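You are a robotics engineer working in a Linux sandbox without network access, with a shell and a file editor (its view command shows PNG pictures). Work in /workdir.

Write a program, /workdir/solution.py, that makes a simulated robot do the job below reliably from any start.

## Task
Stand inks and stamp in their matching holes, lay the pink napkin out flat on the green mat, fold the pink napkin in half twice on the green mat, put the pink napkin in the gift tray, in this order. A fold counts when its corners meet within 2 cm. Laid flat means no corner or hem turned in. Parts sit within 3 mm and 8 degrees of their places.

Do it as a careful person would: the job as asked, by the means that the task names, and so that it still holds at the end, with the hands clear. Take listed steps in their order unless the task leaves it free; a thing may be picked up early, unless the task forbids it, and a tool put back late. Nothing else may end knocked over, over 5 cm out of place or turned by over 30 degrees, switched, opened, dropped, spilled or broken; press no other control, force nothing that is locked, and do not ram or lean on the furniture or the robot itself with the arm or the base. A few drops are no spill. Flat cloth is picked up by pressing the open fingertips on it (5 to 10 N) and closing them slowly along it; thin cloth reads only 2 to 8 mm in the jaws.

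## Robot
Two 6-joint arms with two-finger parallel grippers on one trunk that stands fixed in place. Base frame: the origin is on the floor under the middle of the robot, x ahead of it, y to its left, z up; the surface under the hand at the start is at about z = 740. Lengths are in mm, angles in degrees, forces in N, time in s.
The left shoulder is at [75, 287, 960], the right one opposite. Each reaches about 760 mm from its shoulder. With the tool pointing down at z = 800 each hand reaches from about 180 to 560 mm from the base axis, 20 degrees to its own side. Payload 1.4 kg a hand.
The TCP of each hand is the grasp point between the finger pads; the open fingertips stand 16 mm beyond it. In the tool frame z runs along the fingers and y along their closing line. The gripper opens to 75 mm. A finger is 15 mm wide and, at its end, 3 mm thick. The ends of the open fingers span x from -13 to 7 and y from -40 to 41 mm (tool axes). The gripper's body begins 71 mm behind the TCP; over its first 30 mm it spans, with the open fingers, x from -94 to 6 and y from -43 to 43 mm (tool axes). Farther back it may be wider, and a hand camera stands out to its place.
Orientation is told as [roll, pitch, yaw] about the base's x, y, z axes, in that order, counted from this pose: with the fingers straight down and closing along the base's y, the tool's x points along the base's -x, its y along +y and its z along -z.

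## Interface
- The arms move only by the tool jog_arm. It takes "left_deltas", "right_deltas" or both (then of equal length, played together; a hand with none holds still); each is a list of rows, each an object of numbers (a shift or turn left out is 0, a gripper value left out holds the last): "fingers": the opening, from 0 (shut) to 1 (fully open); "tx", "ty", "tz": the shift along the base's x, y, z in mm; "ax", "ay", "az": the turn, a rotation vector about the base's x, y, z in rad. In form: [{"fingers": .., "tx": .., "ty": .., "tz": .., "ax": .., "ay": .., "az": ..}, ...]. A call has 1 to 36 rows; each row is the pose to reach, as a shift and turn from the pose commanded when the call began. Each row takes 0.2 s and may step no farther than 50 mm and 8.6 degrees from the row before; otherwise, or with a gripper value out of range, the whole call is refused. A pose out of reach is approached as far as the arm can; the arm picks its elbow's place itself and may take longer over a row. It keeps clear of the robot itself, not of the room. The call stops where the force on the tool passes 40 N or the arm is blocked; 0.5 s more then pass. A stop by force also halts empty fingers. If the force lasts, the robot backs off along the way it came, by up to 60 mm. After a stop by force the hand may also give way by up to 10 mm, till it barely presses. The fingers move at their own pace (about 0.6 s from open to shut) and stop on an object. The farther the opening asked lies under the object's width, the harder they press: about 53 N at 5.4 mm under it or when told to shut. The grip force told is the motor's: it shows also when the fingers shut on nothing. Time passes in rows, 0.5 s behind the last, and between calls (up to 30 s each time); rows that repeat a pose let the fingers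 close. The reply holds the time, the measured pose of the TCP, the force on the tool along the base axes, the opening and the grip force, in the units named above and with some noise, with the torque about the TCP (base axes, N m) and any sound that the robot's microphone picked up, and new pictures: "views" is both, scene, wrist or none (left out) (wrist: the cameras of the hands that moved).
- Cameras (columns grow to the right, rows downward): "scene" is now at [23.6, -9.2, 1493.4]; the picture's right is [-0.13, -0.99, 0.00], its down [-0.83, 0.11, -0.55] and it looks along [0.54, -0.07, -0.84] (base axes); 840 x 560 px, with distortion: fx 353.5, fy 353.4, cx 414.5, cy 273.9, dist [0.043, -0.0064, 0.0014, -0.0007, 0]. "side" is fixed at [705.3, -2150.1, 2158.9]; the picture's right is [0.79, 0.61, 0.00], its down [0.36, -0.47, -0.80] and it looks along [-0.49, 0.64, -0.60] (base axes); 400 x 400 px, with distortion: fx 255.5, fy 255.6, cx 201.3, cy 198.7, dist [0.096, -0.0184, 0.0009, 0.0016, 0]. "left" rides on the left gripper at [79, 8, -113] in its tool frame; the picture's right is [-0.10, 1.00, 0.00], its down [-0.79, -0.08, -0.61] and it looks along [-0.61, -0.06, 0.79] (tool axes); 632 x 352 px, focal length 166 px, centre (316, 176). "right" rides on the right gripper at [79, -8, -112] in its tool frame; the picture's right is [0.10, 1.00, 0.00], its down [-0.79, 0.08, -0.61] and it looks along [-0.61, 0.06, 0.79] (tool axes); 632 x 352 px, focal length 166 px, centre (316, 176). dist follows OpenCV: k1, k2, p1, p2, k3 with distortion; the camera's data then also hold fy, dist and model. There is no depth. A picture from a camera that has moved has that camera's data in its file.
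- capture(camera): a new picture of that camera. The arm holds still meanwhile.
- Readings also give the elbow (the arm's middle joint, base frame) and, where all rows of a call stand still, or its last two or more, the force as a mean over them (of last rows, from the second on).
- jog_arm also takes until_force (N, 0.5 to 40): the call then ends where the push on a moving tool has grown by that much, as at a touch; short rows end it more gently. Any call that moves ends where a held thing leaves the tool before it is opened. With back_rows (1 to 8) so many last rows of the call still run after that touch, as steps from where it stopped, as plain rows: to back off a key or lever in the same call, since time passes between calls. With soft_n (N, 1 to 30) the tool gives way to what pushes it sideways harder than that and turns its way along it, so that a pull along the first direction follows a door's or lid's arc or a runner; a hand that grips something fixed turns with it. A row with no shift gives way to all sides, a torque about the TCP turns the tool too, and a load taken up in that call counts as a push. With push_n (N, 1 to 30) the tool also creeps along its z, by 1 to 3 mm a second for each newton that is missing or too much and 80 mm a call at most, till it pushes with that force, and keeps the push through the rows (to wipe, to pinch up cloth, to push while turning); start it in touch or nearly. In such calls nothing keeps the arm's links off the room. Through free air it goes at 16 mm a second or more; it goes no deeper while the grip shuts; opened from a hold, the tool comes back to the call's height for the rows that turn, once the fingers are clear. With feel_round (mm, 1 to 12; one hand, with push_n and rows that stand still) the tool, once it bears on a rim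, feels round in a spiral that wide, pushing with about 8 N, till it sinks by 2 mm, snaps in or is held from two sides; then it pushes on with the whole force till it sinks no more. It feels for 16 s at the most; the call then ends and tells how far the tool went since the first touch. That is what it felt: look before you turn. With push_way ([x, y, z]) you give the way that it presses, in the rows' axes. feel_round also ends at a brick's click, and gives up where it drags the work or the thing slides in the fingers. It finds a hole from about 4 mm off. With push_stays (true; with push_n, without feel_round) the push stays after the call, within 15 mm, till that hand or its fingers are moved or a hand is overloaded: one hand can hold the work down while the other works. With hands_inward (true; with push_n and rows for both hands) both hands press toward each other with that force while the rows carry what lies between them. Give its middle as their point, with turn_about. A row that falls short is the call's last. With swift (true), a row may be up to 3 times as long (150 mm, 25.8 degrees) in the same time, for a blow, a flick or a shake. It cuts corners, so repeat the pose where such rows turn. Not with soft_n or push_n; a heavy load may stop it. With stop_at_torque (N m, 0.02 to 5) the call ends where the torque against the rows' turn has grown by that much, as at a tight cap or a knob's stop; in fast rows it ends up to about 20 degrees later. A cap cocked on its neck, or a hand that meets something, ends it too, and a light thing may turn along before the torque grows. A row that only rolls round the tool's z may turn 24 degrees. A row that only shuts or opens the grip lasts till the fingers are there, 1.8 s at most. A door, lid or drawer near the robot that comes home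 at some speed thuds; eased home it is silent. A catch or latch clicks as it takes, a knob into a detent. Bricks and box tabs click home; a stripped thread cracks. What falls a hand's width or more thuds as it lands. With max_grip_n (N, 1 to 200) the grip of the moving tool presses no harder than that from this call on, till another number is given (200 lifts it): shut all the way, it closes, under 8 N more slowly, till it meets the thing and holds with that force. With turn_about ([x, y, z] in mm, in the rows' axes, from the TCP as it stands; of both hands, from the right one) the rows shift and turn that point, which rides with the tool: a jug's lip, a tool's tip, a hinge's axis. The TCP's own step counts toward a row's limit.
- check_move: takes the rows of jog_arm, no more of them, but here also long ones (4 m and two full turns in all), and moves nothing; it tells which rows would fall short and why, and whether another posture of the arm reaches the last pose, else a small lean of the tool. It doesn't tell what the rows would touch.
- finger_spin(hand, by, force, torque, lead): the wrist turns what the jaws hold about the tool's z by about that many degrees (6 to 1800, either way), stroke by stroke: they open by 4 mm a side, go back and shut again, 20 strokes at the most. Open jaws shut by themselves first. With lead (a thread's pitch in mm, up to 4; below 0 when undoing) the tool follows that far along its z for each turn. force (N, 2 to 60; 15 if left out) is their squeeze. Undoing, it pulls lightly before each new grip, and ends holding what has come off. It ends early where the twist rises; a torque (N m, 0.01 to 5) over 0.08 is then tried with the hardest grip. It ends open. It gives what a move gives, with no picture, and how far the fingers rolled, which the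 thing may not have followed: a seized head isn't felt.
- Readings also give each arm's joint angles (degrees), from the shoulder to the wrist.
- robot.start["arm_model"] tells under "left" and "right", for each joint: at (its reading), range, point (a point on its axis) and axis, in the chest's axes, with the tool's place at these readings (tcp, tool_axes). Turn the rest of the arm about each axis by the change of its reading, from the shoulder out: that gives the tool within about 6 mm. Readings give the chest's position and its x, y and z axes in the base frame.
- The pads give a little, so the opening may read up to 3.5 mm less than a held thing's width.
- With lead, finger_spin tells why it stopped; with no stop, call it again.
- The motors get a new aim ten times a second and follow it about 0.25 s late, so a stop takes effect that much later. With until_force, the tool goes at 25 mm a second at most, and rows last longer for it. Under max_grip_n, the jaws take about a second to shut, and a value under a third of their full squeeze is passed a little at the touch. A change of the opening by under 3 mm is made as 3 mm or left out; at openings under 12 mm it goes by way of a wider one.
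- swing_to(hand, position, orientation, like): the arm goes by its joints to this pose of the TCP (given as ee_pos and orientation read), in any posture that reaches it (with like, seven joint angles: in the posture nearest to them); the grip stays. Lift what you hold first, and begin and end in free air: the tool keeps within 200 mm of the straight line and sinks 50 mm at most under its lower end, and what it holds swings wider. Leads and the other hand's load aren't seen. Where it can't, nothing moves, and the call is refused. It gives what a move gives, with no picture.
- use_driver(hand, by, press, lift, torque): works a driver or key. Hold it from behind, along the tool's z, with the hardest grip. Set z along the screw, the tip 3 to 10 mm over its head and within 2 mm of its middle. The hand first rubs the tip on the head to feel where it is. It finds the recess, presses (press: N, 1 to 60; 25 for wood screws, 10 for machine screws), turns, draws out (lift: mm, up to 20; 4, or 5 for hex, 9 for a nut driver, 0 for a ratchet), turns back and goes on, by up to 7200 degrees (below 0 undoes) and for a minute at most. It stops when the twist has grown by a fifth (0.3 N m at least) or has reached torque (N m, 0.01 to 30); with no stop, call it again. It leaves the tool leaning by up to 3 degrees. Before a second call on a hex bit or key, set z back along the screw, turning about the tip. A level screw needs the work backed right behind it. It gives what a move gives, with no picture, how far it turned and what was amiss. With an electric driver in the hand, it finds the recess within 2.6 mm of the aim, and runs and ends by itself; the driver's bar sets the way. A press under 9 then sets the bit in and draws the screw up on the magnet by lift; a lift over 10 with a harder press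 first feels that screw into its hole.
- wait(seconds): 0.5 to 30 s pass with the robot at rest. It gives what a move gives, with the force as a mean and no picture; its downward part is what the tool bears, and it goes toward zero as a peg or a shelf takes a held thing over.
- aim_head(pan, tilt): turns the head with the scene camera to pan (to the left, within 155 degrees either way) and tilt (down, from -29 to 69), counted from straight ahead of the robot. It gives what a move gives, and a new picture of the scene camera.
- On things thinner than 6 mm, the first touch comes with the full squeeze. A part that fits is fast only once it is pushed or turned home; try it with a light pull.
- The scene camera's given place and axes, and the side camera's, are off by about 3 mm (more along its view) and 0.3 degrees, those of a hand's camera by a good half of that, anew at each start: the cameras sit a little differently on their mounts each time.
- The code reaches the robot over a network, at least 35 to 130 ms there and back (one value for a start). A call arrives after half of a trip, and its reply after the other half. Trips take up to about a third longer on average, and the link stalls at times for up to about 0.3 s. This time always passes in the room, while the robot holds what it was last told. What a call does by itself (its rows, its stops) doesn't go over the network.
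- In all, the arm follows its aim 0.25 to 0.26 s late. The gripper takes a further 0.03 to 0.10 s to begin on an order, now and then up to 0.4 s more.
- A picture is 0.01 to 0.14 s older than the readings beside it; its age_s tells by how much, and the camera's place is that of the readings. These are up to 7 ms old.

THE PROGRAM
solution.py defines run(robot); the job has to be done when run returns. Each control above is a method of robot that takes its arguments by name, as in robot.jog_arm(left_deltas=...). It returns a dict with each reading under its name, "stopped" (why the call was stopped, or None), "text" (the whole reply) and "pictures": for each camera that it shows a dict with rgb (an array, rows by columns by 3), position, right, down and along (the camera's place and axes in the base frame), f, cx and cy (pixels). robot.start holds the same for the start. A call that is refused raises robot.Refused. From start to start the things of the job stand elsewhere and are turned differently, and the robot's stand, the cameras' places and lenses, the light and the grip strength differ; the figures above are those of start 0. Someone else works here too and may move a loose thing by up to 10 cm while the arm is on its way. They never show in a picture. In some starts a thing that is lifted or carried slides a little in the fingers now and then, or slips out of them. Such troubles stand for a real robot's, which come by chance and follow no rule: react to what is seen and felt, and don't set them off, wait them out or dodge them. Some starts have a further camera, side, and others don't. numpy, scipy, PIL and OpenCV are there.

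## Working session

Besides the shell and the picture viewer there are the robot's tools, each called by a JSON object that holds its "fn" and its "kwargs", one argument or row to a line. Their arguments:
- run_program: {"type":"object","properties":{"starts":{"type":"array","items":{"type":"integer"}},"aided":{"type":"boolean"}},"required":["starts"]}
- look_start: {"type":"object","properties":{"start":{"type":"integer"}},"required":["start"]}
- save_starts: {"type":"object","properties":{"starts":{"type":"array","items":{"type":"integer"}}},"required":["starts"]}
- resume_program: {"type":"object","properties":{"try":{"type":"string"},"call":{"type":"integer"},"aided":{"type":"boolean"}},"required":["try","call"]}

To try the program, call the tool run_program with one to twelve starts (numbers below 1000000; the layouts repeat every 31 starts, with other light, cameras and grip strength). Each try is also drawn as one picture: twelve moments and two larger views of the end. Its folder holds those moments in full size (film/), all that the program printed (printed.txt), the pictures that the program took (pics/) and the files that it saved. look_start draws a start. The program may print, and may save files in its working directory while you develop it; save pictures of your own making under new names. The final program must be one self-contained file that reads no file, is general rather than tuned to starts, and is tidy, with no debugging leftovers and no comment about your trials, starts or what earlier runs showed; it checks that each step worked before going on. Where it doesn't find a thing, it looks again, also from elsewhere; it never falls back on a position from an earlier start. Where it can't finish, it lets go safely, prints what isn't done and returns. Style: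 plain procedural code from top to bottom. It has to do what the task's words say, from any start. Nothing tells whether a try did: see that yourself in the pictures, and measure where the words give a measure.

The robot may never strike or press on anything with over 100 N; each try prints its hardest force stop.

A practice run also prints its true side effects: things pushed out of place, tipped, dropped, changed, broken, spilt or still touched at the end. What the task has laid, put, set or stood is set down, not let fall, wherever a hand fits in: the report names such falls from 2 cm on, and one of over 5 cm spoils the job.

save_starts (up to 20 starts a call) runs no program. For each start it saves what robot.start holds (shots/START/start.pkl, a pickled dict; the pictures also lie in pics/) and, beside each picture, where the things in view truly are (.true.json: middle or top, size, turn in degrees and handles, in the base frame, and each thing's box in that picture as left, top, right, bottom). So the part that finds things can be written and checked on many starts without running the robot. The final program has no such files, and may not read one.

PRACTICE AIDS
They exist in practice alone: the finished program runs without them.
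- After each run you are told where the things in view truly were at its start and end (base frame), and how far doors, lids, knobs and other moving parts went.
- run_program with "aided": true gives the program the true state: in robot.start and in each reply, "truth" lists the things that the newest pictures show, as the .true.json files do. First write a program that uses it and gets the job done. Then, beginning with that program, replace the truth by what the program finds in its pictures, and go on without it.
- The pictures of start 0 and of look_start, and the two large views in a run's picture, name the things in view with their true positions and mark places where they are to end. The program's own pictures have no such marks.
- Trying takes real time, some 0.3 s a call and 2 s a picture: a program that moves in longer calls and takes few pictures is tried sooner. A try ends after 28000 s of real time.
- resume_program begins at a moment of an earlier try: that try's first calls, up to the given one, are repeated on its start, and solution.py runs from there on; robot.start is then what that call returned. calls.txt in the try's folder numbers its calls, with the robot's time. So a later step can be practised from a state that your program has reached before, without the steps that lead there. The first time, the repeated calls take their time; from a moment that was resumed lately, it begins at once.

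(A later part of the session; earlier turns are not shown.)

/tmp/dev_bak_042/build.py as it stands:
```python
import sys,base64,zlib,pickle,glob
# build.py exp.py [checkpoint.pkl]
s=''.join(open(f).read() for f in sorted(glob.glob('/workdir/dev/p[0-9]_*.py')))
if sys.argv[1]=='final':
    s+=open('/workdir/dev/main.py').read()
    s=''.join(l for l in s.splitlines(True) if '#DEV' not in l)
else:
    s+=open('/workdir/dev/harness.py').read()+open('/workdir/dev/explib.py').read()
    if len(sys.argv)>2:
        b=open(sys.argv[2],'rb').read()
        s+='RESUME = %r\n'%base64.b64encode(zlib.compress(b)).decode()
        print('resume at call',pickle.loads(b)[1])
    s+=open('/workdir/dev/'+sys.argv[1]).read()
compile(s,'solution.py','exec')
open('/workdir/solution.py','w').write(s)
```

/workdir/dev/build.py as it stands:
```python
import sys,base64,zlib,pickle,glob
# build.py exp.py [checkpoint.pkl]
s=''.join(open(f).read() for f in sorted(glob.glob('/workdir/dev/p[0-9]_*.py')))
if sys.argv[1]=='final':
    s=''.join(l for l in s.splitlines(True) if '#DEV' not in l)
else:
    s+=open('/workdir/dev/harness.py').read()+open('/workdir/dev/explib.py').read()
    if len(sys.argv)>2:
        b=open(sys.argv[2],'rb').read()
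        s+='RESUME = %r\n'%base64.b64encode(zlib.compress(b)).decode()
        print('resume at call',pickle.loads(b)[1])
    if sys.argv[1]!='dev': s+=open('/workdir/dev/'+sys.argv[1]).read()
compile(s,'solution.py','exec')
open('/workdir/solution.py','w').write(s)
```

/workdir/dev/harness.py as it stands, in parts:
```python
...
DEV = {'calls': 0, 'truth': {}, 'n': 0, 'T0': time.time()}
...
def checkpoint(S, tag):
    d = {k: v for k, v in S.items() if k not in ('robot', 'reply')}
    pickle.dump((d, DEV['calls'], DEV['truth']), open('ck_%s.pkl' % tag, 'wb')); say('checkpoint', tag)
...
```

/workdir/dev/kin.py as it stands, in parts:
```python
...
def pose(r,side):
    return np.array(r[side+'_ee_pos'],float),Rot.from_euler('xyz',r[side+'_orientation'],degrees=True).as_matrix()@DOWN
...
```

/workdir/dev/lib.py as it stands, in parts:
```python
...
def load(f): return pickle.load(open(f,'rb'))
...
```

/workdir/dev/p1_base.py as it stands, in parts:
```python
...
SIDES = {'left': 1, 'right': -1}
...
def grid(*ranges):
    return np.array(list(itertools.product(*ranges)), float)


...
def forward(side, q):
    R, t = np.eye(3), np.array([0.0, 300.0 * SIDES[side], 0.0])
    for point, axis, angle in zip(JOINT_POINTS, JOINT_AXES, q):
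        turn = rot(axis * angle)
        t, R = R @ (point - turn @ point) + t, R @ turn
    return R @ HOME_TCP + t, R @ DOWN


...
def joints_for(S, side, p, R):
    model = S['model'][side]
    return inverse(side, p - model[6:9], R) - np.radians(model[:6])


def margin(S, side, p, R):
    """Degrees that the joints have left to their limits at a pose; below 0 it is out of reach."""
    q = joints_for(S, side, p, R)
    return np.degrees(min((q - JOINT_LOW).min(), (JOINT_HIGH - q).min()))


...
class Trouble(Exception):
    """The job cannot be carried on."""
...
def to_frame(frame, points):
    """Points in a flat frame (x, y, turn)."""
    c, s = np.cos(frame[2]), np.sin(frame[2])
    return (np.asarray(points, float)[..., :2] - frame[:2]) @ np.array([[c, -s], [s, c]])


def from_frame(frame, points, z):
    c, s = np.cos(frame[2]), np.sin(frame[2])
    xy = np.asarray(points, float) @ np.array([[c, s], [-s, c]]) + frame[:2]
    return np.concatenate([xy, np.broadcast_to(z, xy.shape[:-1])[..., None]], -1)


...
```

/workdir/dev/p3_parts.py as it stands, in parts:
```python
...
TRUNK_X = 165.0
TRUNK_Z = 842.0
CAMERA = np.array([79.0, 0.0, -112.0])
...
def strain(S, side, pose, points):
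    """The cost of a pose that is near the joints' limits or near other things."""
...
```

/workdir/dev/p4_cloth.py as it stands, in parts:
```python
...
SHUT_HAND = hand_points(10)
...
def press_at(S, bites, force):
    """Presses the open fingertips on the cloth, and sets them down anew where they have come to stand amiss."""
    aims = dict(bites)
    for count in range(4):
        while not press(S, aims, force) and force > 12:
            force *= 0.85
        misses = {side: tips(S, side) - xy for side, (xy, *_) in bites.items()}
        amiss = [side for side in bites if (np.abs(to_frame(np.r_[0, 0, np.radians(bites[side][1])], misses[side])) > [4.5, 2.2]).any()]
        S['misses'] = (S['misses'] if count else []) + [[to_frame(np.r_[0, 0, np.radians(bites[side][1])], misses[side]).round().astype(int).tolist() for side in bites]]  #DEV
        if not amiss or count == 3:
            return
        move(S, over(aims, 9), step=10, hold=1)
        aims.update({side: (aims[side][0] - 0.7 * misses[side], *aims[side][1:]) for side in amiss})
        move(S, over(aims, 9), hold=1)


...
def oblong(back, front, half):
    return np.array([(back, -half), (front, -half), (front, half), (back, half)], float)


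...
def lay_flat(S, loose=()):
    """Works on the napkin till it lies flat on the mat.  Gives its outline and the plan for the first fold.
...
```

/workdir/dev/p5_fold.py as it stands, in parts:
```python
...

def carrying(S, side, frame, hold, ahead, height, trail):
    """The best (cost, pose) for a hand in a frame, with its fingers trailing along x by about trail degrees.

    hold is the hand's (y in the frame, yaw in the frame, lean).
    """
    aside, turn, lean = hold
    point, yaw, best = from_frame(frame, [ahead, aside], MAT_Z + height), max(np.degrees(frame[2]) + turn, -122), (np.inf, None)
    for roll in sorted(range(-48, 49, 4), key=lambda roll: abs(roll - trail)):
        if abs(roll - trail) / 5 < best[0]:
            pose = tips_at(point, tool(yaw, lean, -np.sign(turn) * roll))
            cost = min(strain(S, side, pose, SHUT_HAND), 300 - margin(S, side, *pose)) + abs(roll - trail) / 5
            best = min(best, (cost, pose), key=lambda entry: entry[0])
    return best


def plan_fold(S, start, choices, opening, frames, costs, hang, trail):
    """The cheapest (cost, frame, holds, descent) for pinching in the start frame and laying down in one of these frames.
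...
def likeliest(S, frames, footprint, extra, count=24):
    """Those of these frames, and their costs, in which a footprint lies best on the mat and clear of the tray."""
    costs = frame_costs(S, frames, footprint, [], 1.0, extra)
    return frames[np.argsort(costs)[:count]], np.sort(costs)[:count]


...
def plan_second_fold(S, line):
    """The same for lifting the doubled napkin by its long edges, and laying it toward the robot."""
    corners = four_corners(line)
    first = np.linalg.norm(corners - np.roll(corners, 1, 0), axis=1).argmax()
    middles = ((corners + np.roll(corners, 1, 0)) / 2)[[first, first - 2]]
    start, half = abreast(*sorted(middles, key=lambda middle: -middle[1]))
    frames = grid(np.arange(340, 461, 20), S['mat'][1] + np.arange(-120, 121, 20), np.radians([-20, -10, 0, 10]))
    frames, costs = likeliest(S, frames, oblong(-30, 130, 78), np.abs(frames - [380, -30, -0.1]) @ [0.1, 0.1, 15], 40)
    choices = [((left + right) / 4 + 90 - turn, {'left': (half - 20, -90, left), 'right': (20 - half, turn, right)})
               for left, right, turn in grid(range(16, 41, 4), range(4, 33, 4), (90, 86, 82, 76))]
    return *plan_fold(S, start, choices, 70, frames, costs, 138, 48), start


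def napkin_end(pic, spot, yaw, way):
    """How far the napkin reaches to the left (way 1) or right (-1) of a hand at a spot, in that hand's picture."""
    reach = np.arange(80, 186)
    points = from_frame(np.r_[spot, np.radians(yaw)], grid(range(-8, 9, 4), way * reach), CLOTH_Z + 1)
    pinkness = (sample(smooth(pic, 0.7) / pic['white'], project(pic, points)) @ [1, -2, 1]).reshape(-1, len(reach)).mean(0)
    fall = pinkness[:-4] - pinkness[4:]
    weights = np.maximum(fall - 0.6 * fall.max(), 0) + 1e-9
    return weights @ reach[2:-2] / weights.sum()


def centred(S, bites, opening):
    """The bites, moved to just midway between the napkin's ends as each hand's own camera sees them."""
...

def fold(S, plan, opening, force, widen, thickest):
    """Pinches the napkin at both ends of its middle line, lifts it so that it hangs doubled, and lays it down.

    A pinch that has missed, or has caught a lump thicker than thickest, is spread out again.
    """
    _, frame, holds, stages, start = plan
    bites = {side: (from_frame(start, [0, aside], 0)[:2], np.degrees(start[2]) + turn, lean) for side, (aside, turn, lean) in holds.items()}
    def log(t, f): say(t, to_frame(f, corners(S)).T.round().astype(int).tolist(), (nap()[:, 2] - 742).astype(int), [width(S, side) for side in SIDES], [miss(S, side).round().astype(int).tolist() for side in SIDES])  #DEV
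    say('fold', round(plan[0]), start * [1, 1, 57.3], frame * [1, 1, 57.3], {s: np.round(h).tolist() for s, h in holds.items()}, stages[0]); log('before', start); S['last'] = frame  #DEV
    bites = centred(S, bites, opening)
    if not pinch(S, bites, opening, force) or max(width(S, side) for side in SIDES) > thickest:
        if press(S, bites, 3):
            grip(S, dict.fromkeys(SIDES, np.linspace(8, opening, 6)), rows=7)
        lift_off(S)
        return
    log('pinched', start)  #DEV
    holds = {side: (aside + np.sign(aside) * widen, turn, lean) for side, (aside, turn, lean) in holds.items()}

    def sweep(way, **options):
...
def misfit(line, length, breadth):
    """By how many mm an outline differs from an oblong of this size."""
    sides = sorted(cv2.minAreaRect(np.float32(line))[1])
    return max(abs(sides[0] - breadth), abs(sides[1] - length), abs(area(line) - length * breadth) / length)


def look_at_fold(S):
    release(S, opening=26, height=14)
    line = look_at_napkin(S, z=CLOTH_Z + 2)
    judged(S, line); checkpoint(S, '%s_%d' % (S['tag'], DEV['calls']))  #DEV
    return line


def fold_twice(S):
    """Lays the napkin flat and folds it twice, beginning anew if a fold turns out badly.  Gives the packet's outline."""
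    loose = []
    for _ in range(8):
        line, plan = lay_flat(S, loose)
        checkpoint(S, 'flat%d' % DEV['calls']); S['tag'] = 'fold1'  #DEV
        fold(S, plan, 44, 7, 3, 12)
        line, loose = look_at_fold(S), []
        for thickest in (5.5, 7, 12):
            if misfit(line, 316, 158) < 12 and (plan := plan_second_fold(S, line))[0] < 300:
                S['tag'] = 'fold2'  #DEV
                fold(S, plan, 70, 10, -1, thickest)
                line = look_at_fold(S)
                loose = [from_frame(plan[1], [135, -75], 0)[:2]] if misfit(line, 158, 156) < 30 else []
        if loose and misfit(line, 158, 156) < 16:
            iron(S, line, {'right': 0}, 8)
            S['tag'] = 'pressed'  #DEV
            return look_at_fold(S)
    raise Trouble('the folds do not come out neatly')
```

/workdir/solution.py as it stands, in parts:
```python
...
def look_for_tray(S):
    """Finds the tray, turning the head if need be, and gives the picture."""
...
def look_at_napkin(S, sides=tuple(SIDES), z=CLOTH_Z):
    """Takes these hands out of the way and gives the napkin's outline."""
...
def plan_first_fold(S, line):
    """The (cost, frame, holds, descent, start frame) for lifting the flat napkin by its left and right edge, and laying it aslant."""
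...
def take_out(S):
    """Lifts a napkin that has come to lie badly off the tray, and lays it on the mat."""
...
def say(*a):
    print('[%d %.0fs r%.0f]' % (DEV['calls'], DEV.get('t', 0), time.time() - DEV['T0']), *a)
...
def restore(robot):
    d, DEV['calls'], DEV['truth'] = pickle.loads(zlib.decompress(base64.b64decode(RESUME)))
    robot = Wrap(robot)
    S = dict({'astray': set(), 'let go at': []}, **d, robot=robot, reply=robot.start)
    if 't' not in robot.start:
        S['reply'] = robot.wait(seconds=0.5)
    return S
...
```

```bash
cd /workdir/dev; mkdir -p old090; cp p[0-9]_*.py old090/; python3 - <<'E'
import re
s=open('p5_fold.py').read()
a=s.index('def napkin_end');b=s.index('def fold(S')
s=s[:a]+s[b:]
s=s.replace("""            cost = min(strain(S, side, pose, SHUT_HAND), 300 - margin(S, side, *pose)) + abs(roll - trail) / 5
""","""            camera = pose[0] + pose[1] @ CAMERA
            cost = min(strain(S, side, pose, SHUT_HAND), 300 - margin(S, side, *pose)) + abs(roll - trail) / 5
            cost += 2 * max(44 - max(camera[0] - TRUNK_X, camera[2] - TRUNK_Z), 0)
""")
s=s.replace("""    frames, costs = likeliest(S, frames, oblong(-30, 130, 78), np.abs(frames - [380, -30, -0.1]) @ [0.1, 0.1, 15], 40)
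    choices = [((left + right) / 4 + 90 - turn, {'left': (half - 20, -90, left), 'right': (20 - half, turn, right)})
               for left, right, turn in grid(range(16, 41, 4), range(4, 33, 4), (90, 86, 82, 76))]
    return *plan_fold(S, start, choices, 70, frames, costs, 138, 48), start""","""    frames, costs = likeliest(S, frames, oblong(-20, 140, 78), np.abs(frames - [380, -30, -0.1]) @ [0.1, 0.1, 15], 40)
    choices = [(abs(left - 28) / 4 + abs(right - 22) / 3 + 3 * max(48 - left - right, 0) + 90 - turn,
                {'left': (half - 21, -90, left), 'right': (21 - half, turn, right)})
               for left, right, turn in grid(range(16, 45, 4), range(4, 33, 4), (90, 86, 82, 76))]
    return *plan_fold(S, start, choices, 50, frames, costs, 149, 48), start""")
s=s.replace("def fold(S, plan, opening, force, widen, thickest):","def fold(S, plan, opening, force, widen):")
s=s.replace("A pinch that has missed, or has caught a lump thicker than thickest, is spread out again.","A pinch that has missed, or has caught a lump, is spread out again.")
s=s.replace("    bites = centred(S, bites, opening)\n","").replace("> thickest:","> 13:")
a=s.index('def fold_twice')
s=s[:a]+'''def fold_twice(S):
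    """Lays the napkin flat and folds it twice, beginning anew if a fold turns out badly.  Gives the packet's outline."""
    loose = []
    for count in range(8):
        line, plan = lay_flat(S, loose)
        checkpoint(S, 'flat%d' % DEV['calls']); S['tag'] = 'fold1'  #DEV
        fold(S, plan, 44, 7, 3)
        line, loose = look_at_fold(S), []
        for _ in range(2):
            if misfit(line, 316, 158) < 11 + count and (plan := plan_second_fold(S, line))[0] < 300:
                S['tag'] = 'fold2'  #DEV
                fold(S, plan, 50, 9, -1)
                line = look_at_fold(S)
                loose = [from_frame(plan[1], [145, -75], 0)[:2]] if misfit(line, 158, 156) < 30 else []
        if loose and misfit(line, 158, 156) < 14 + count:
            return line
    raise Trouble('the folds do not come out neatly')
'''
open('p5_fold.py','w').write(s)
s=open('p4_cloth.py').read()
s=s.replace("> [4.5, 2.2]).any()]","> [7, 5.5]).any()]")
open('p4_cloth.py','w').write(s)
E
cat > t52.py <<'E'
exec(open('/workdir/dev/lib.py').read())
for d in sorted(glob.glob('../runs/090_start*')):
  for tag,f in (('flat',plan_first_fold),('fold1_',plan_second_fold)):
    cks=sorted(glob.glob(d+'/ck_%s*.pkl'%tag),key=lambda f:int(f.split(tag)[-1][:-4]))
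    if not cks: continue
    ck=cks[0];num=int(ck.split(tag)[-1][:-4]);S=load(ck)[0];line=load(glob.glob(d+'/p%03d_head*'%num)[0])[0]['line']
    t=time.time();c,fr,h,w,s=f(S,line);t=time.time()-t
    if fr is None: print(d[-7:],tag,"none",(s*[1,1,57.3]).round());continue
    rolls=[[round(np.degrees(np.arcsin(to_frame(np.r_[0,0,fr[2]],carrying(S,k,fr,h[k],*top)[1][1][:2,2])[0]))) for k in SIDES] for top in w]
    print(d[-7:],S['mat'][:2].round(),tag,round(c),(s*[1,1,57.3]).round(),(fr*[1,1,57.3]).round().astype(int).tolist(),[(int(v[1]),int(v[2])) for v in h.values()],w[0],rolls,'%.1fs'%t)
E
python3 t52.py
```

```text
start12 [476.  51.] flat 19 [486.  35.   1.] [396, 66, -43] [(-90, 1), (90, 1)] (270, 167, 36) [[47, 36], [39, 40], [39, 36], [39, 24]] 0.8s
start12 [476.  51.] fold1_ 15 [458.   5.  49.] [380, -29, 0] [(-90, 40), (90, 8)] (300, 167, 44) [[32, 43], [35, 47], [35, 47], [29, 47]] 0.3s
start14 [428.  -3.] flat 16 [429. -24.  -2.] [378, 72, -43] [(-90, 1), (90, 1)] (300, 167, 36) [[47, 36], [39, 40], [39, 24], [39, 12]] 2.5s
start14 [428.  -3.] fold1_ 7 [388.  12.  48.] [380, -23, 0] [(-90, 32), (90, 20)] (300, 167, 44) [[36, 41], [39, 44], [39, 44], [39, 44]] 0.3s
start18 [ 428. -101.] flat 30 [431. -86.  -1.] [408, 4, -43] [(-90, 1), (90, 1)] (240, 167, 36) [[47, 36], [39, 40], [39, 40], [39, 32]] 3.8s
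start18 [ 428. -101.] fold1_ 7 [389. -45.  46.] [380, -21, 0] [(-90, 32), (90, 20)] (300, 167, 44) [[36, 41], [39, 44], [39, 44], [39, 44]] 0.4s
start19 [431. -54.] flat 18 [425. -71.  -0.] [411, 51, -47] [(-90, 7), (90, 1)] (270, 167, 36) [[48, 36], [40, 40], [40, 40], [40, 28]] 2.5s
start19 [431. -54.] fold1_ 3 [408. -14.  46.] [380, -34, -10] [(-90, 32), (90, 20)] (300, 167, 44) [[36, 41], [39, 44], [39, 44], [39, 44]] 0.3s
_start2 [ 425. -100.] flat 31 [417. -78.   1.] [420, 5, -47] [(-90, 1), (90, 1)] (210, 167, 36) [[46, 36], [39, 40], [39, 40], [39, 36]] 3.9s
_start2 [ 425. -100.] fold1_ 5 [386. -41.  43.] [380, -20, 0] [(-90, 28), (90, 20)] (300, 167, 44) [[38, 41], [41, 44], [41, 44], [41, 44]] 0.3s
start31 [531. -50.] flat 36 [527. -25.  -1.] [436, 10, -43] [(-90, 1), (90, 1)] (210, 167, 36) [[47, 36], [39, 40], [39, 40], [39, 40]] 2.8s
start31 [531. -50.] fold1_ 24 [483. -35.  49.] [400, -30, -10] [(-90, 40), (86, 16)] (300, 167, 44) [[35, 43], [35, 47], [35, 47], [29, 47]] 0.6s
start38 [425. -47.] flat 25 [422. -22.  -0.] [405, 58, -47] [(-90, 1), (90, 1)] (240, 167, 36) [[46, 36], [39, 40], [39, 36], [39, 24]] 3.5s
start38 [425. -47.] fold1_ 8 [389.  12.  49.] [380, -27, 0] [(-90, 36), (90, 20)] (300, 167, 44) [[34, 41], [37, 44], [37, 44], [37, 44]] 0.5s
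_start4 [425. -99.] flat 33 [ 419. -115.   -1.] [420, 6, -43] [(-90, 1), (90, 1)] (210, 167, 36) [[47, 36], [39, 40], [39, 40], [39, 40]] 4.4s
_start4 [425. -99.] fold1_ 9 [386. -42.  45.] [380, -39, 0] [(-90, 32), (90, 24)] (300, 167, 44) [[36, 39], [39, 43], [39, 43], [39, 43]] 0.3s
start48 [379.  56.] flat 17 [407.  78.   0.] [374, 71, -43] [(-90, 1), (90, 1)] (300, 167, 36) [[47, 36], [39, 40], [39, 20], [39, 8]] 3.2s
start48 [379.  56.] fold1_ 4 [374.  12.  48.] [380, -24, -10] [(-90, 32), (90, 20)] (300, 167, 44) [[36, 41], [39, 44], [39, 44], [39, 44]] 0.3s
_start8 [483.  54.] flat 16 [480.  29.  -1.] [403, 54, -43] [(-90, 1), (90, 1)] (270, 167, 36) [[47, 36], [39, 40], [39, 40], [39, 28]] 0.4s
_start8 [483.  54.] fold1_ 13 [463.  -3.  51.] [380, -26, -10] [(-90, 36), (86, 24)] (300, 167, 44) [[34, 41], [37, 45], [37, 45], [37, 45]] 0.3s
_start9 [429.   2.] flat 14 [424.  -9.  -2.] [379, 62, -43] [(-90, 1), (90, 1)] (300, 167, 36) [[47, 36], [39, 40], [39, 24], [39, 12]] 2.4s
_start9 [429.   2.] fold1_ 12 [412.   0.  49.] [380, -38, 10] [(-90, 36), (90, 20)] (300, 167, 44) [[34, 41], [37, 44], [37, 44], [37, 44]] 0.4s
```

```bash
cd /workdir/dev; python3 - <<'E'
s=open('p5_fold.py').read()
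s=s.replace("""            camera = pose[0] + pose[1] @ CAMERA
""","""            camera = pose[0] + pose[1] @ (CAMERA + [2, 0, -6])
""").replace("max(44 - max(camera","max(43 - max(camera")
open('p5_fold.py','w').write(s)
E
python3 t52.py | grep flat
```

```text
start12 [476.  51.] flat 21 [486.  35.   1.] [396, 66, -43] [(-90, 1), (90, 1)] (270, 167, 36) [[47, 36], [39, 40], [39, 32], [39, 20]] 0.9s
start14 [428.  -3.] flat 14 [429. -24.  -2.] [348, 57, -43] [(-90, 1), (90, 1)] (300, 167, 36) [[43, 36], [39, 40], [39, 24], [39, 12]] 2.2s
start18 [ 428. -101.] flat 25 [431. -86.  -1.] [348, 4, -47] [(-90, 1), (90, 1)] (270, 167, 36) [[46, 36], [39, 40], [39, 24], [39, 12]] 3.2s
start19 [431. -54.] flat 14 [425. -71.  -0.] [351, 51, -47] [(-90, 1), (90, 1)] (300, 167, 36) [[42, 36], [39, 40], [39, 24], [39, 12]] 2.1s
_start2 [ 425. -100.] flat 25 [417. -78.   1.] [345, 5, -47] [(-90, 1), (90, 1)] (270, 167, 36) [[46, 36], [39, 40], [39, 24], [39, 12]] 3.2s
start31 [531. -50.] flat 36 [527. -25.  -1.] [436, 10, -43] [(-90, 1), (90, 1)] (210, 167, 36) [[47, 36], [39, 40], [39, 40], [39, 40]] 2.7s
start38 [425. -47.] flat 21 [422. -22.  -0.] [345, 58, -43] [(-90, 7), (90, 1)] (300, 167, 36) [[48, 36], [41, 40], [41, 24], [41, 12]] 2.9s
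_start4 [425. -99.] flat 28 [ 419. -115.   -1.] [345, 6, -47] [(-90, 7), (90, 1)] (270, 167, 36) [[48, 36], [40, 40], [40, 24], [40, 12]] 3.7s
start48 [379.  56.] flat 13 [407.  78.   0.] [329, 56, -43] [(-90, 1), (90, 1)] (300, 167, 36) [[39, 36], [39, 40], [39, 24], [39, 12]] 2.6s
_start8 [483.  54.] flat 17 [480.  29.  -1.] [403, 54, -43] [(-90, 1), (90, 1)] (270, 167, 36) [[47, 36], [39, 40], [39, 40], [39, 24]] 0.5s
_start9 [429.   2.] flat 14 [424.  -9.  -2.] [349, 62, -43] [(-90, 1), (90, 1)] (300, 167, 36) [[43, 36], [39, 40], [39, 24], [39, 12]] 2.1s
```

```bash
cd /workdir/dev; python3 - <<'E'
s=open('p5_fold.py').read()
s=s.replace("""            camera = pose[0] + pose[1] @ (CAMERA + [2, 0, -6])
""","").replace("""            cost += 2 * max(43 - max(camera[0] - TRUNK_X, camera[2] - TRUNK_Z), 0)
""","""            cost += 2 * max(43 - off_trunk(S, side, pose), 0)
""")
s=s.replace('''def carrying(S''','''def off_trunk(S, side, pose):
    """How far the robot itself reckons the hand's camera to be from its trunk."""
    p, R = forward(side, joints_for(S, side, *pose))
    x, _, z = p + R @ [81, 0, -118]
    return max(x - TRUNK_X, z - TRUNK_Z)


def carrying(S''')
open('p5_fold.py','w').write(s)
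E
python3 t52.py | grep flat; cat exp61.py exp63.py; cat mock.py | head -60
```

```text
start12 [476.  51.] flat 19 [486.  35.   1.] [396, 66, -43] [(-90, 1), (90, 1)] (270, 167, 36) [[47, 36], [39, 40], [39, 36], [39, 24]] 1.2s
start14 [428.  -3.] flat 12 [429. -24.  -2.] [348, 57, -43] [(-90, 1), (90, 1)] (300, 167, 36) [[43, 36], [39, 40], [39, 28], [39, 16]] 2.8s
start18 [ 428. -101.] flat 24 [431. -86.  -1.] [348, 4, -47] [(-90, 1), (90, 1)] (270, 167, 36) [[46, 36], [39, 40], [39, 24], [39, 16]] 4.6s
start19 [431. -54.] flat 16 [425. -71.  -0.] [351, 51, -47] [(-90, 1), (90, 1)] (300, 167, 36) [[42, 36], [39, 40], [39, 20], [39, 8]] 3.0s
_start2 [ 425. -100.] flat 24 [417. -78.   1.] [345, 5, -47] [(-90, 1), (90, 1)] (270, 167, 36) [[46, 36], [39, 40], [39, 28], [39, 16]] 4.6s
start31 [531. -50.] flat 36 [527. -25.  -1.] [436, 10, -43] [(-90, 1), (90, 1)] (210, 167, 36) [[47, 36], [39, 40], [39, 40], [39, 40]] 4.7s
start38 [425. -47.] flat 19 [422. -22.  -0.] [345, 58, -43] [(-90, 7), (90, 1)] (300, 167, 36) [[48, 36], [41, 40], [41, 28], [41, 16]] 4.1s
_start4 [425. -99.] flat 27 [ 419. -115.   -1.] [345, 6, -47] [(-90, 7), (90, 1)] (270, 167, 36) [[48, 36], [40, 40], [40, 28], [40, 16]] 5.6s
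start48 [379.  56.] flat 11 [407.  78.   0.] [329, 56, -43] [(-90, 1), (90, 1)] (300, 167, 36) [[39, 36], [39, 40], [39, 28], [39, 16]] 3.1s
_start8 [483.  54.] flat 22 [480.  29.  -1.] [403, 54, -43] [(-90, 1), (90, 1)] (270, 167, 36) [[47, 36], [39, 40], [39, 24], [39, 12]] 1.0s
_start9 [429.   2.] flat 16 [424.  -9.  -2.] [349, 62, -47] [(-90, 1), (90, 1)] (300, 167, 36) [[42, 36], [39, 40], [39, 24], [39, 8]] 3.3s
def run(robot):
    S=restore(robot);look_for_tray(S)
    line=look_at_napkin(S)
    comb(S,line,1);comb(S,line,-1);square_up(S,line,15);square_up(S,line,-15)
    print(touch_up(S,line,9,['pull',('iron',1)]),touch_up(S,line,9,['pull',('iron',1),('iron',-1)]))
    plan=plan_first_fold(S,line);fold(S,plan,44,7,3,1)
    S['tag']='x';fold_twice(S)
DEV['limit']=2250
def tframe(S,ref):
    C=corners(S);o=np.argsort(to_frame(ref,C)[:,0]);n,f=C[o[:2]].mean(0),C[o[2:]].mean(0);yaw=heading(f-n)
    return np.r_[(n+f)/2+76*toward(yaw+90),np.radians(yaw)],np.linalg.norm(f-n)
def snap(S,fr): return to_frame(fr,corners(S)).T.round(1).tolist()+[(nap()[:,2]-742).round().tolist()]
def two_bites(S,fr,along,insets,opening,want):
    points=hand_points(opening);best=(np.inf,None)
    for right in sorted(range(0,29,4),key=lambda r:abs(r-want)):
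        for left in range(12,49,4):
            if not 36<=left+right<=64 or abs(right-want)+left/6>best[0]: continue
            b={'left':(from_frame(fr,[along,78-insets[0]],0)[:2],np.degrees(fr[2])-90,left),'right':(from_frame(fr,[along,insets[1]-78],0)[:2],np.degrees(fr[2])+90,right)}
            c=sum(max(strain(S,s,over(b,z)[s],points) for z in (-10,50)) for s in SIDES)
            if c<30: best=min(best,(c+3*crowding(S,over(b,-6))+abs(right-want)+left/6,b),key=lambda e:e[0])
    return best[1] if best[0]<60 else None
def press2(S,bites,F):
    return move(S,{s:[pose,pressing(S,s,pose,F[s])] for s,pose in over(bites,0).items()},step=10,hold=2)
def close2(S,bites,F,to,speed,R):
    for k in range(6):
        rows=max(round((max(width(S,s) for s in bites)-to)/speed)+1,2)
        steps={s:np.linspace(width(S,s),to,rows+1)[1:] for s in bites}
        if grip(S,{s:np.where(v<4,0,v) for s,v in steps.items()},rows=rows): break
        R.setdefault('stops',[]).append([width(S,s) for s in bites])
        if F: press2(S,bites,F)
def hm(S,bites): return [np.r_[to_frame(np.r_[0,0,np.radians(b[1])],tips(S,s)-b[0]),(lambda p,R:p[2]+TIP*R[2,2]-MAT_Z)(*hand(S,s)),np.degrees(hand(S,s)[1][2,1])].round(1).tolist() for s,b in bites.items()]
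def draw_out(S,fr):
    fr,L=tframe(S,fr);R=dict(v='reset',a=snap(S,fr));withdraw(S)
    ways={s:(from_frame(fr,[g*(L/2-45),-10],0)[:2],from_frame(fr,[g*(156-45+8),-10],0)[:2]) for s,g in SIDES.items()}
    drag(S,ways,6);R['b']=snap(S,fr);say('TRIAL',R)
    S['tag']='reset';look_at_napkin(S)
def pre_gather(S,fr,along,R,pick):
    R.update(y=pick([0,12,25]),lean=pick([4,16,28]),F0=pick([5,10,18]),to=pick([0,15,30]),op0=pick([60,72]))
    b={'left':(from_frame(fr,[along,R['y']],0)[:2],np.degrees(fr[2])-90,R['lean'])};F={'left':R['F0']}
    if strain(S,'left',over(b,-10)['left'],hand_points(72))>40: return None
    withdraw(S,['right']);come_down(S,b,R['op0']);R['a']=snap(S,fr);press2(S,b,F);R['m0']=hm(S,b)
    close2(S,b,F,R['to'],5,R);R['g']=snap(S,fr);R['w0']=width(S,'left')
    return b
def trial(S,fr,n,pick):
    fr,L=tframe(S,fr)
    if L<298: draw_out(S,fr);fr,L=tframe(S,fr)
    v=pick([1,1,1,1,1,2,3,3]);along=19.5*pick([-1,0,0,1]);insets=pick([18,24,32]),pick([18,24])
    R=dict(v=v,n=n,along=along,insets=insets,opening=pick([52,60,70]) if v!=2 else 70,speed=pick([3,5,9]) if v==1 else 5)
    F=R['F']={'left':pick([6,10,16]),'right':pick([3,6,10,16,24])}
    bites=two_bites(S,fr,along,insets,R['opening'],pick([4,12,20,28]))
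    if bites is None: return say('no bites')
    R['leans']=[b[2] for b in bites.values()]
    if v==3:
        b=pre_gather(S,fr,along,R,pick)
        if b is None: return say('no pre')
        move(S,over(b,7),hold=1);grip(S,{'left':40});move(S,over(b,60),step=20);R['g2']=snap(S,fr)
        keep(S,hand_picture(S,'left'),'arch');R['opening']=pick([44,56]);F=R['F']=pick([None,{'left':4,'right':4}])
        move(S,over({'left':bites['left']},70))
    come_down(S,bites,R['opening'])
    if v!=3: R['a']=snap(S,fr)
    if F: press2(S,bites,F)
    else: move(S,over(bites,5),hold=1);settle(S,bites,1.5,2)
    R['p']=snap(S,fr);R['m']=hm(S,bites);pics=v==3 or n%3==0
    if pics: keep(S,hand_picture(S,'right'),'pressed')
    if v==2:
        close2(S,bites,F,28,5,R);R['g']=snap(S,fr);move(S,over(bites,14),hold=2);R['g2']=snap(S,fr)
        move(S,over(bites,5),hold=1);settle(S,bites,1.5,2);R['m2']=hm(S,bites);F=None
    close2(S,bites,F,0,R['speed'],R);R['c']=snap(S,fr);R['w']=[width(S,s) for s in SIDES];R['mc']=hm(S,bites)
    if pics: keep(S,hand_picture(S,'right'),'closed')
    if v!=1:
        move(S,over(bites,45),step=14,hold=1);R['l']=snap(S,fr);keep(S,hand_picture(S,'right'),'lifted');F={'left':5,'right':5};press2(S,bites,F)
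    grip(S,dict.fromkeys(SIDES,np.linspace(10,R['opening'] if v==1 else 72,7)),rows=8)
    move(S,over(bites,20),step=14);R['o']=snap(S,fr);say('TRIAL',R)
    if v!=1: lift_off(S)
def lone_fold(S,fr,pick):
    fr,L=tframe(S,fr);R=dict(v=4);S['tag']='lone'
    line=look_at_napkin(S);plan=plan_second_fold(S,line)
    if not plan[0]<np.inf: return
    _,frame,_,stages,start=plan
    def pk(o): return 0 if 0 in o else 16 if 16 in o else 72 if 72 in o else 10
    b=pre_gather(S,fr,0,R,pk);hold=(0,-90,16)
    move(S,over(b,28),step=12,hold=1)
    def sweep(way,**k): return move(S,{'left':[carrying(S,'left',w,hold,*st)[1] for w,st in way]},**k)
    ahead,height,trail=stages[0];top=np.r_[from_frame(frame,[ahead,0],0)[:2],frame[2]]
    up=[(fr+(top-fr)*s,(0,height+20*(1-s**2),trail*s)) for s in np.linspace(0,1,7)]
    sweep([(fr,(0,height/2,0)),up[0]],step=24);sweep(up[1:],step=26,turn=5,hold=3);R['h']=snap(S,frame);keep(S,head_picture(S),'lonehang')
    sweep([(frame,np.add(a,np.subtract(c,a)*s)) for a,c in zip(stages,stages[1:]) for s in (0.5,1)],step=26,hold=2)
    R['laid']=snap(S,frame);say('TRIAL',R);grip(S,{'left':22});sweep([(frame,(-39,16,stages[-1][2]))],step=10);S['last']=frame;look_at_fold(S)
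def fold_twice(S):
    for _ in range(3):
        line,plan=lay_flat(S);S['tag']='fold1';fold(S,plan,44,7,3,12);line=look_at_fold(S)
        if misfit(line,316,158)<25: break
    trials(S,line)
def trials(S,line):
    rng=np.random.default_rng();pick=lambda o:o[rng.integers(len(o))]
    fr=plan_second_fold(S,line)[4];n=0
    while time.time()-DEV['T0']<DEV.get('until',2000) and n<DEV.get('most',99):
        trial(S,fr,n,pick);n+=1
    draw_out(S,fr);lone_fold(S,fr,pick)
    raise Trouble('end of experiment')
def run(robot):
    S=restore(robot);look_for_tray(S);DEV['most']=14
    trials(S,look_at_napkin(S))
# mock.py checkpoint.pkl head pictures...  : runs solution.py on a perfect robot that shows these pictures in turn
import sys,pickle,base64,zlib,os,numpy as np
src=open('/workdir/solution.py').read();G={};exec(compile(src,'solution.py','exec'),G)
ck=open(sys.argv[1],'rb').read();G['RESUME']=base64.b64encode(zlib.compress(ck)).decode();S0=pickle.loads(ck)[0]
pics=[pickle.load(open(f,'rb'))[0] for f in sys.argv[2:]];os.chdir('/tmp/x')
Rot=G['Rotation'];DOWN=G['DOWN']
class Mock:
    Refused=ValueError
    def __init__(s):
        s.pose={k:G['forward'](k,S0['command'][k]) for k in ('left','right')};s.w=dict(left=75,right=75);s.t=0;s.start=s.reply()
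    def reply(s):
        r={'t':s.t,'stopped':None,'text':'t: 0','pictures':{k:s.pic(k) for k in s.pose}}
        for k,(p,R) in s.pose.items():
            r[k+'_ee_pos']=list(p);r[k+'_orientation']=list(Rot.from_matrix(R@DOWN).as_euler('xyz',degrees=True));r[k+'_width']=s.w[k];r[k+'_force']=[0,0,0];r[k+"_joint angles"]=[0]*7
        return r
    def pic(s,k):
        p,R=s.pose[k];A=R@np.array([[0,1,0],[-.79,0,-.61],[-.61,0,.79]]).T
        return dict(rgb=np.zeros((352,632,3),np.uint8),position=p+R@[79,0,-112],right=A[:,0],down=A[:,1],along=A[:,2],f=166,cx=316,cy=176)
    def swing_to(s,**k): return s.reply()
    def jog_arm(s,**k):
        for side in s.pose:
            rows=k.get(side+'_deltas')
            if not rows: continue
            p0,R0=last=s.pose[side];assert len(rows)<=36
            for r in rows:
                p=p0+[r.get(a,0) for a in('tx','ty','tz')];R=G['rot']([r.get(a,0) for a in('ax','ay','az')])@R0
                assert np.linalg.norm(p-last[0])<=(150 if k.get("swift") else 50) and np.degrees(np.linalg.norm(G['rotvec'](R@last[1].T)))<=(25.8 if k.get("swift") else 8.6)
                last=p,R
                if 'fingers' in r: s.w[side]=max(75*r['fingers'],1.5)
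            s.pose[side]=last;n=len(rows)
            if os.environ.get('V'): print('   ',side,n,(p+16*R[:,2]).round(),np.degrees(G['inverse'](side,p,R)).round(),s.w[side])
        s.t+=0.2*n+0.6;return s.reply()
    def wait(s,**k): return s.reply()
    def aim_head(s,**k): return s.capture()
    def capture(s,**k):
        r=s.reply();r['pictures']={'scene':G['nudged'](pics.pop(0) if len(pics)>1 else pics[0],-S0['head error'])};return r
G['run'](Mock())
```

```bash
cd /workdir/dev; cat > exp64.py <<'E'
def run(robot):
    S=restore(robot);look_for_tray(S)
    line=look_at_napkin(S)
    fold(S,plan_first_fold(S,line),44,7,3);line=look_at_fold(S)
    fold(S,plan_second_fold(S,line),50,9,-1);line=look_at_fold(S)
E
S=../runs/082_start3; python3 build.py exp64.py $S/ck_flat438.pkl; python3 - <<'E'
import re
s=open('/workdir/solution.py').read();s=s.replace("def run(robot):\n    S=restore(robot);look_for_tray(S)\n    line=look_at_napkin(S)\n    fold","def run(robot):\n    S=restore(robot);S['tag']='x';look_for_tray(S)\n    line=look_at_napkin(S)\n    fold");open('/workdir/solution.py','w').write(s)
E
python3 mock.py $S/ck_flat438.pkl $S/p438_head_pull.pkl $S/p438_head_pull.pkl $S/p475_head_fold1.pkl $S/p475_head_fold1.pkl $S/p513_head_fold2.pkl 2>&1 | cut -c1-160 | tail -22
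cat > exp65.py <<'E'
DEV['limit']=2150
_pack=pack_napkin
def pack_napkin(S,undone):
    _pack(S,undone);say('FINISHED',undone)
    while time.time()-DEV['T0']<1450:
        take_out(S);_pack(S,undone);say('FINISHED',undone)
E
python3 build.py exp65.py
```

```text
resume at call 438
[440 0s r0] x open 0.97 top 750.0 [[639, 133, 743], [644, -182, 747], [327, -178, 743], [331, 132, 743]] 
[440 0s r6] fold 24 [487.7 -23.6   0.4] [397.4  54.9 -47. ] {'left': [137.0, -90.0, 1.0], 'right': [-137.0, 90.0, 1.0]} (270, 167, 36)
[440 0s r6] before [[155, 158, -159, -153], [155, -160, -153, 157]] [1 5 1 1] [75, 75] [[-3, -1, 6], [-2, 2, 6]]
[456 30s r6] pinch 44 7 [('l', [487, 113, -90, 1]), ('r', [489, -161, 90, 1])] [[[-7, -24], [-5, 26]], [[0, -9], [1, 10]], [[0, -2], [0, 2]]] [1.5, 1.5]
[456 30s r6] pinched [[155, 158, -159, -153], [155, -160, -153, 157]] [1 5 1 1] [1.5, 1.5] [[6, -3, 16], [6, 2, 15]]
[459 38s r6] hanging [[109, 343, 124, -100], [232, 20, -209, 6]] [1 5 1 1] [1.5, 1.5] [[-1, 1, 9], [2, 1, 8]]
[460 40s r6] touched [[109, 343, 124, -100], [232, 20, -209, 6]] [1 5 1 1] [1.5, 1.5] [[0, 0, 10], [-4, -4, -7]]
[462 43s r6] laid [[109, 343, 124, -100], [232, 20, -209, 6]] [1 5 1 1] [1.5, 1.5] [[-4, 1, -1], [-2, -1, 0]]
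[469 53s r6] x open 0.97 top 750.0 [[639, 133, 743], [644, -182, 747], [327, -178, 743], [331, 132, 743]] 
[469 53s r6] JUDGE x [315 310 317 308 440 443] rect [159 320] area 222 sides [318 154 317 157] [[109, 343, 124, -100], [232, 20, -209, 6]] [1 5 1 1]
[469 53s r6] checkpoint x_469
[469 53s r6] fold 6 [459.9   8.6  46.6] [380.  -30.1 -10. ] {'left': [57.0, -90.0, 32.0], 'right': [-57.0, 90.0, 20.0]} (300, 167, 44)
[469 53s r6] before [[215, -10, -225, 3], [-46, -266, -33, 177]] [1 5 1 1] [26.0, 26.0] [[0, -2, 2], [1, 1, 2]]
[488 94s r6] pinch 50 9 [('l', [419, 48, -43, 32]), ('r', [501, -31, 137, 20])] [[[-65, -4], [2, 34]], [[-22, -1], [9, 42]], [[-7, -1], [9, 33]], [[-2, -2], [13
[488 94s r6] pinched [[215, -10, -225, 3], [-46, -266, -33, 177]] [1 5 1 1] [1.5, 1.5] [[5, -4, 12], [6, 4, 19]]
[491 102s r6] hanging [[229, 289, -24, -74], [206, -103, -155, 151]] [1 5 1 1] [1.5, 1.5] [[-2, 1, 8], [2, 1, 14]]
[492 105s r6] touched [[229, 289, -24, -74], [206, -103, -155, 151]] [1 5 1 1] [1.5, 1.5] [[-2, 1, 8], [-2, -2, 5]]
[494 108s r6] laid [[229, 289, -24, -74], [206, -103, -155, 151]] [1 5 1 1] [1.5, 1.5] [[-8, 8, -13], [-6, -9, -9]]
[501 118s r6] x open 0.97 top 750.0 [[639, 133, 743], [644, -182, 747], [327, -178, 743], [331, 132, 743]] 
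[501 118s r6] JUDGE x [315 310 317 308 440 443] rect [160 165] area 159 sides [166 161 155 158] [[229, 289, -24, -74], [206, -103, -155, 151]] [1 5 1 1]
[501 118s r6] checkpoint x_501
```

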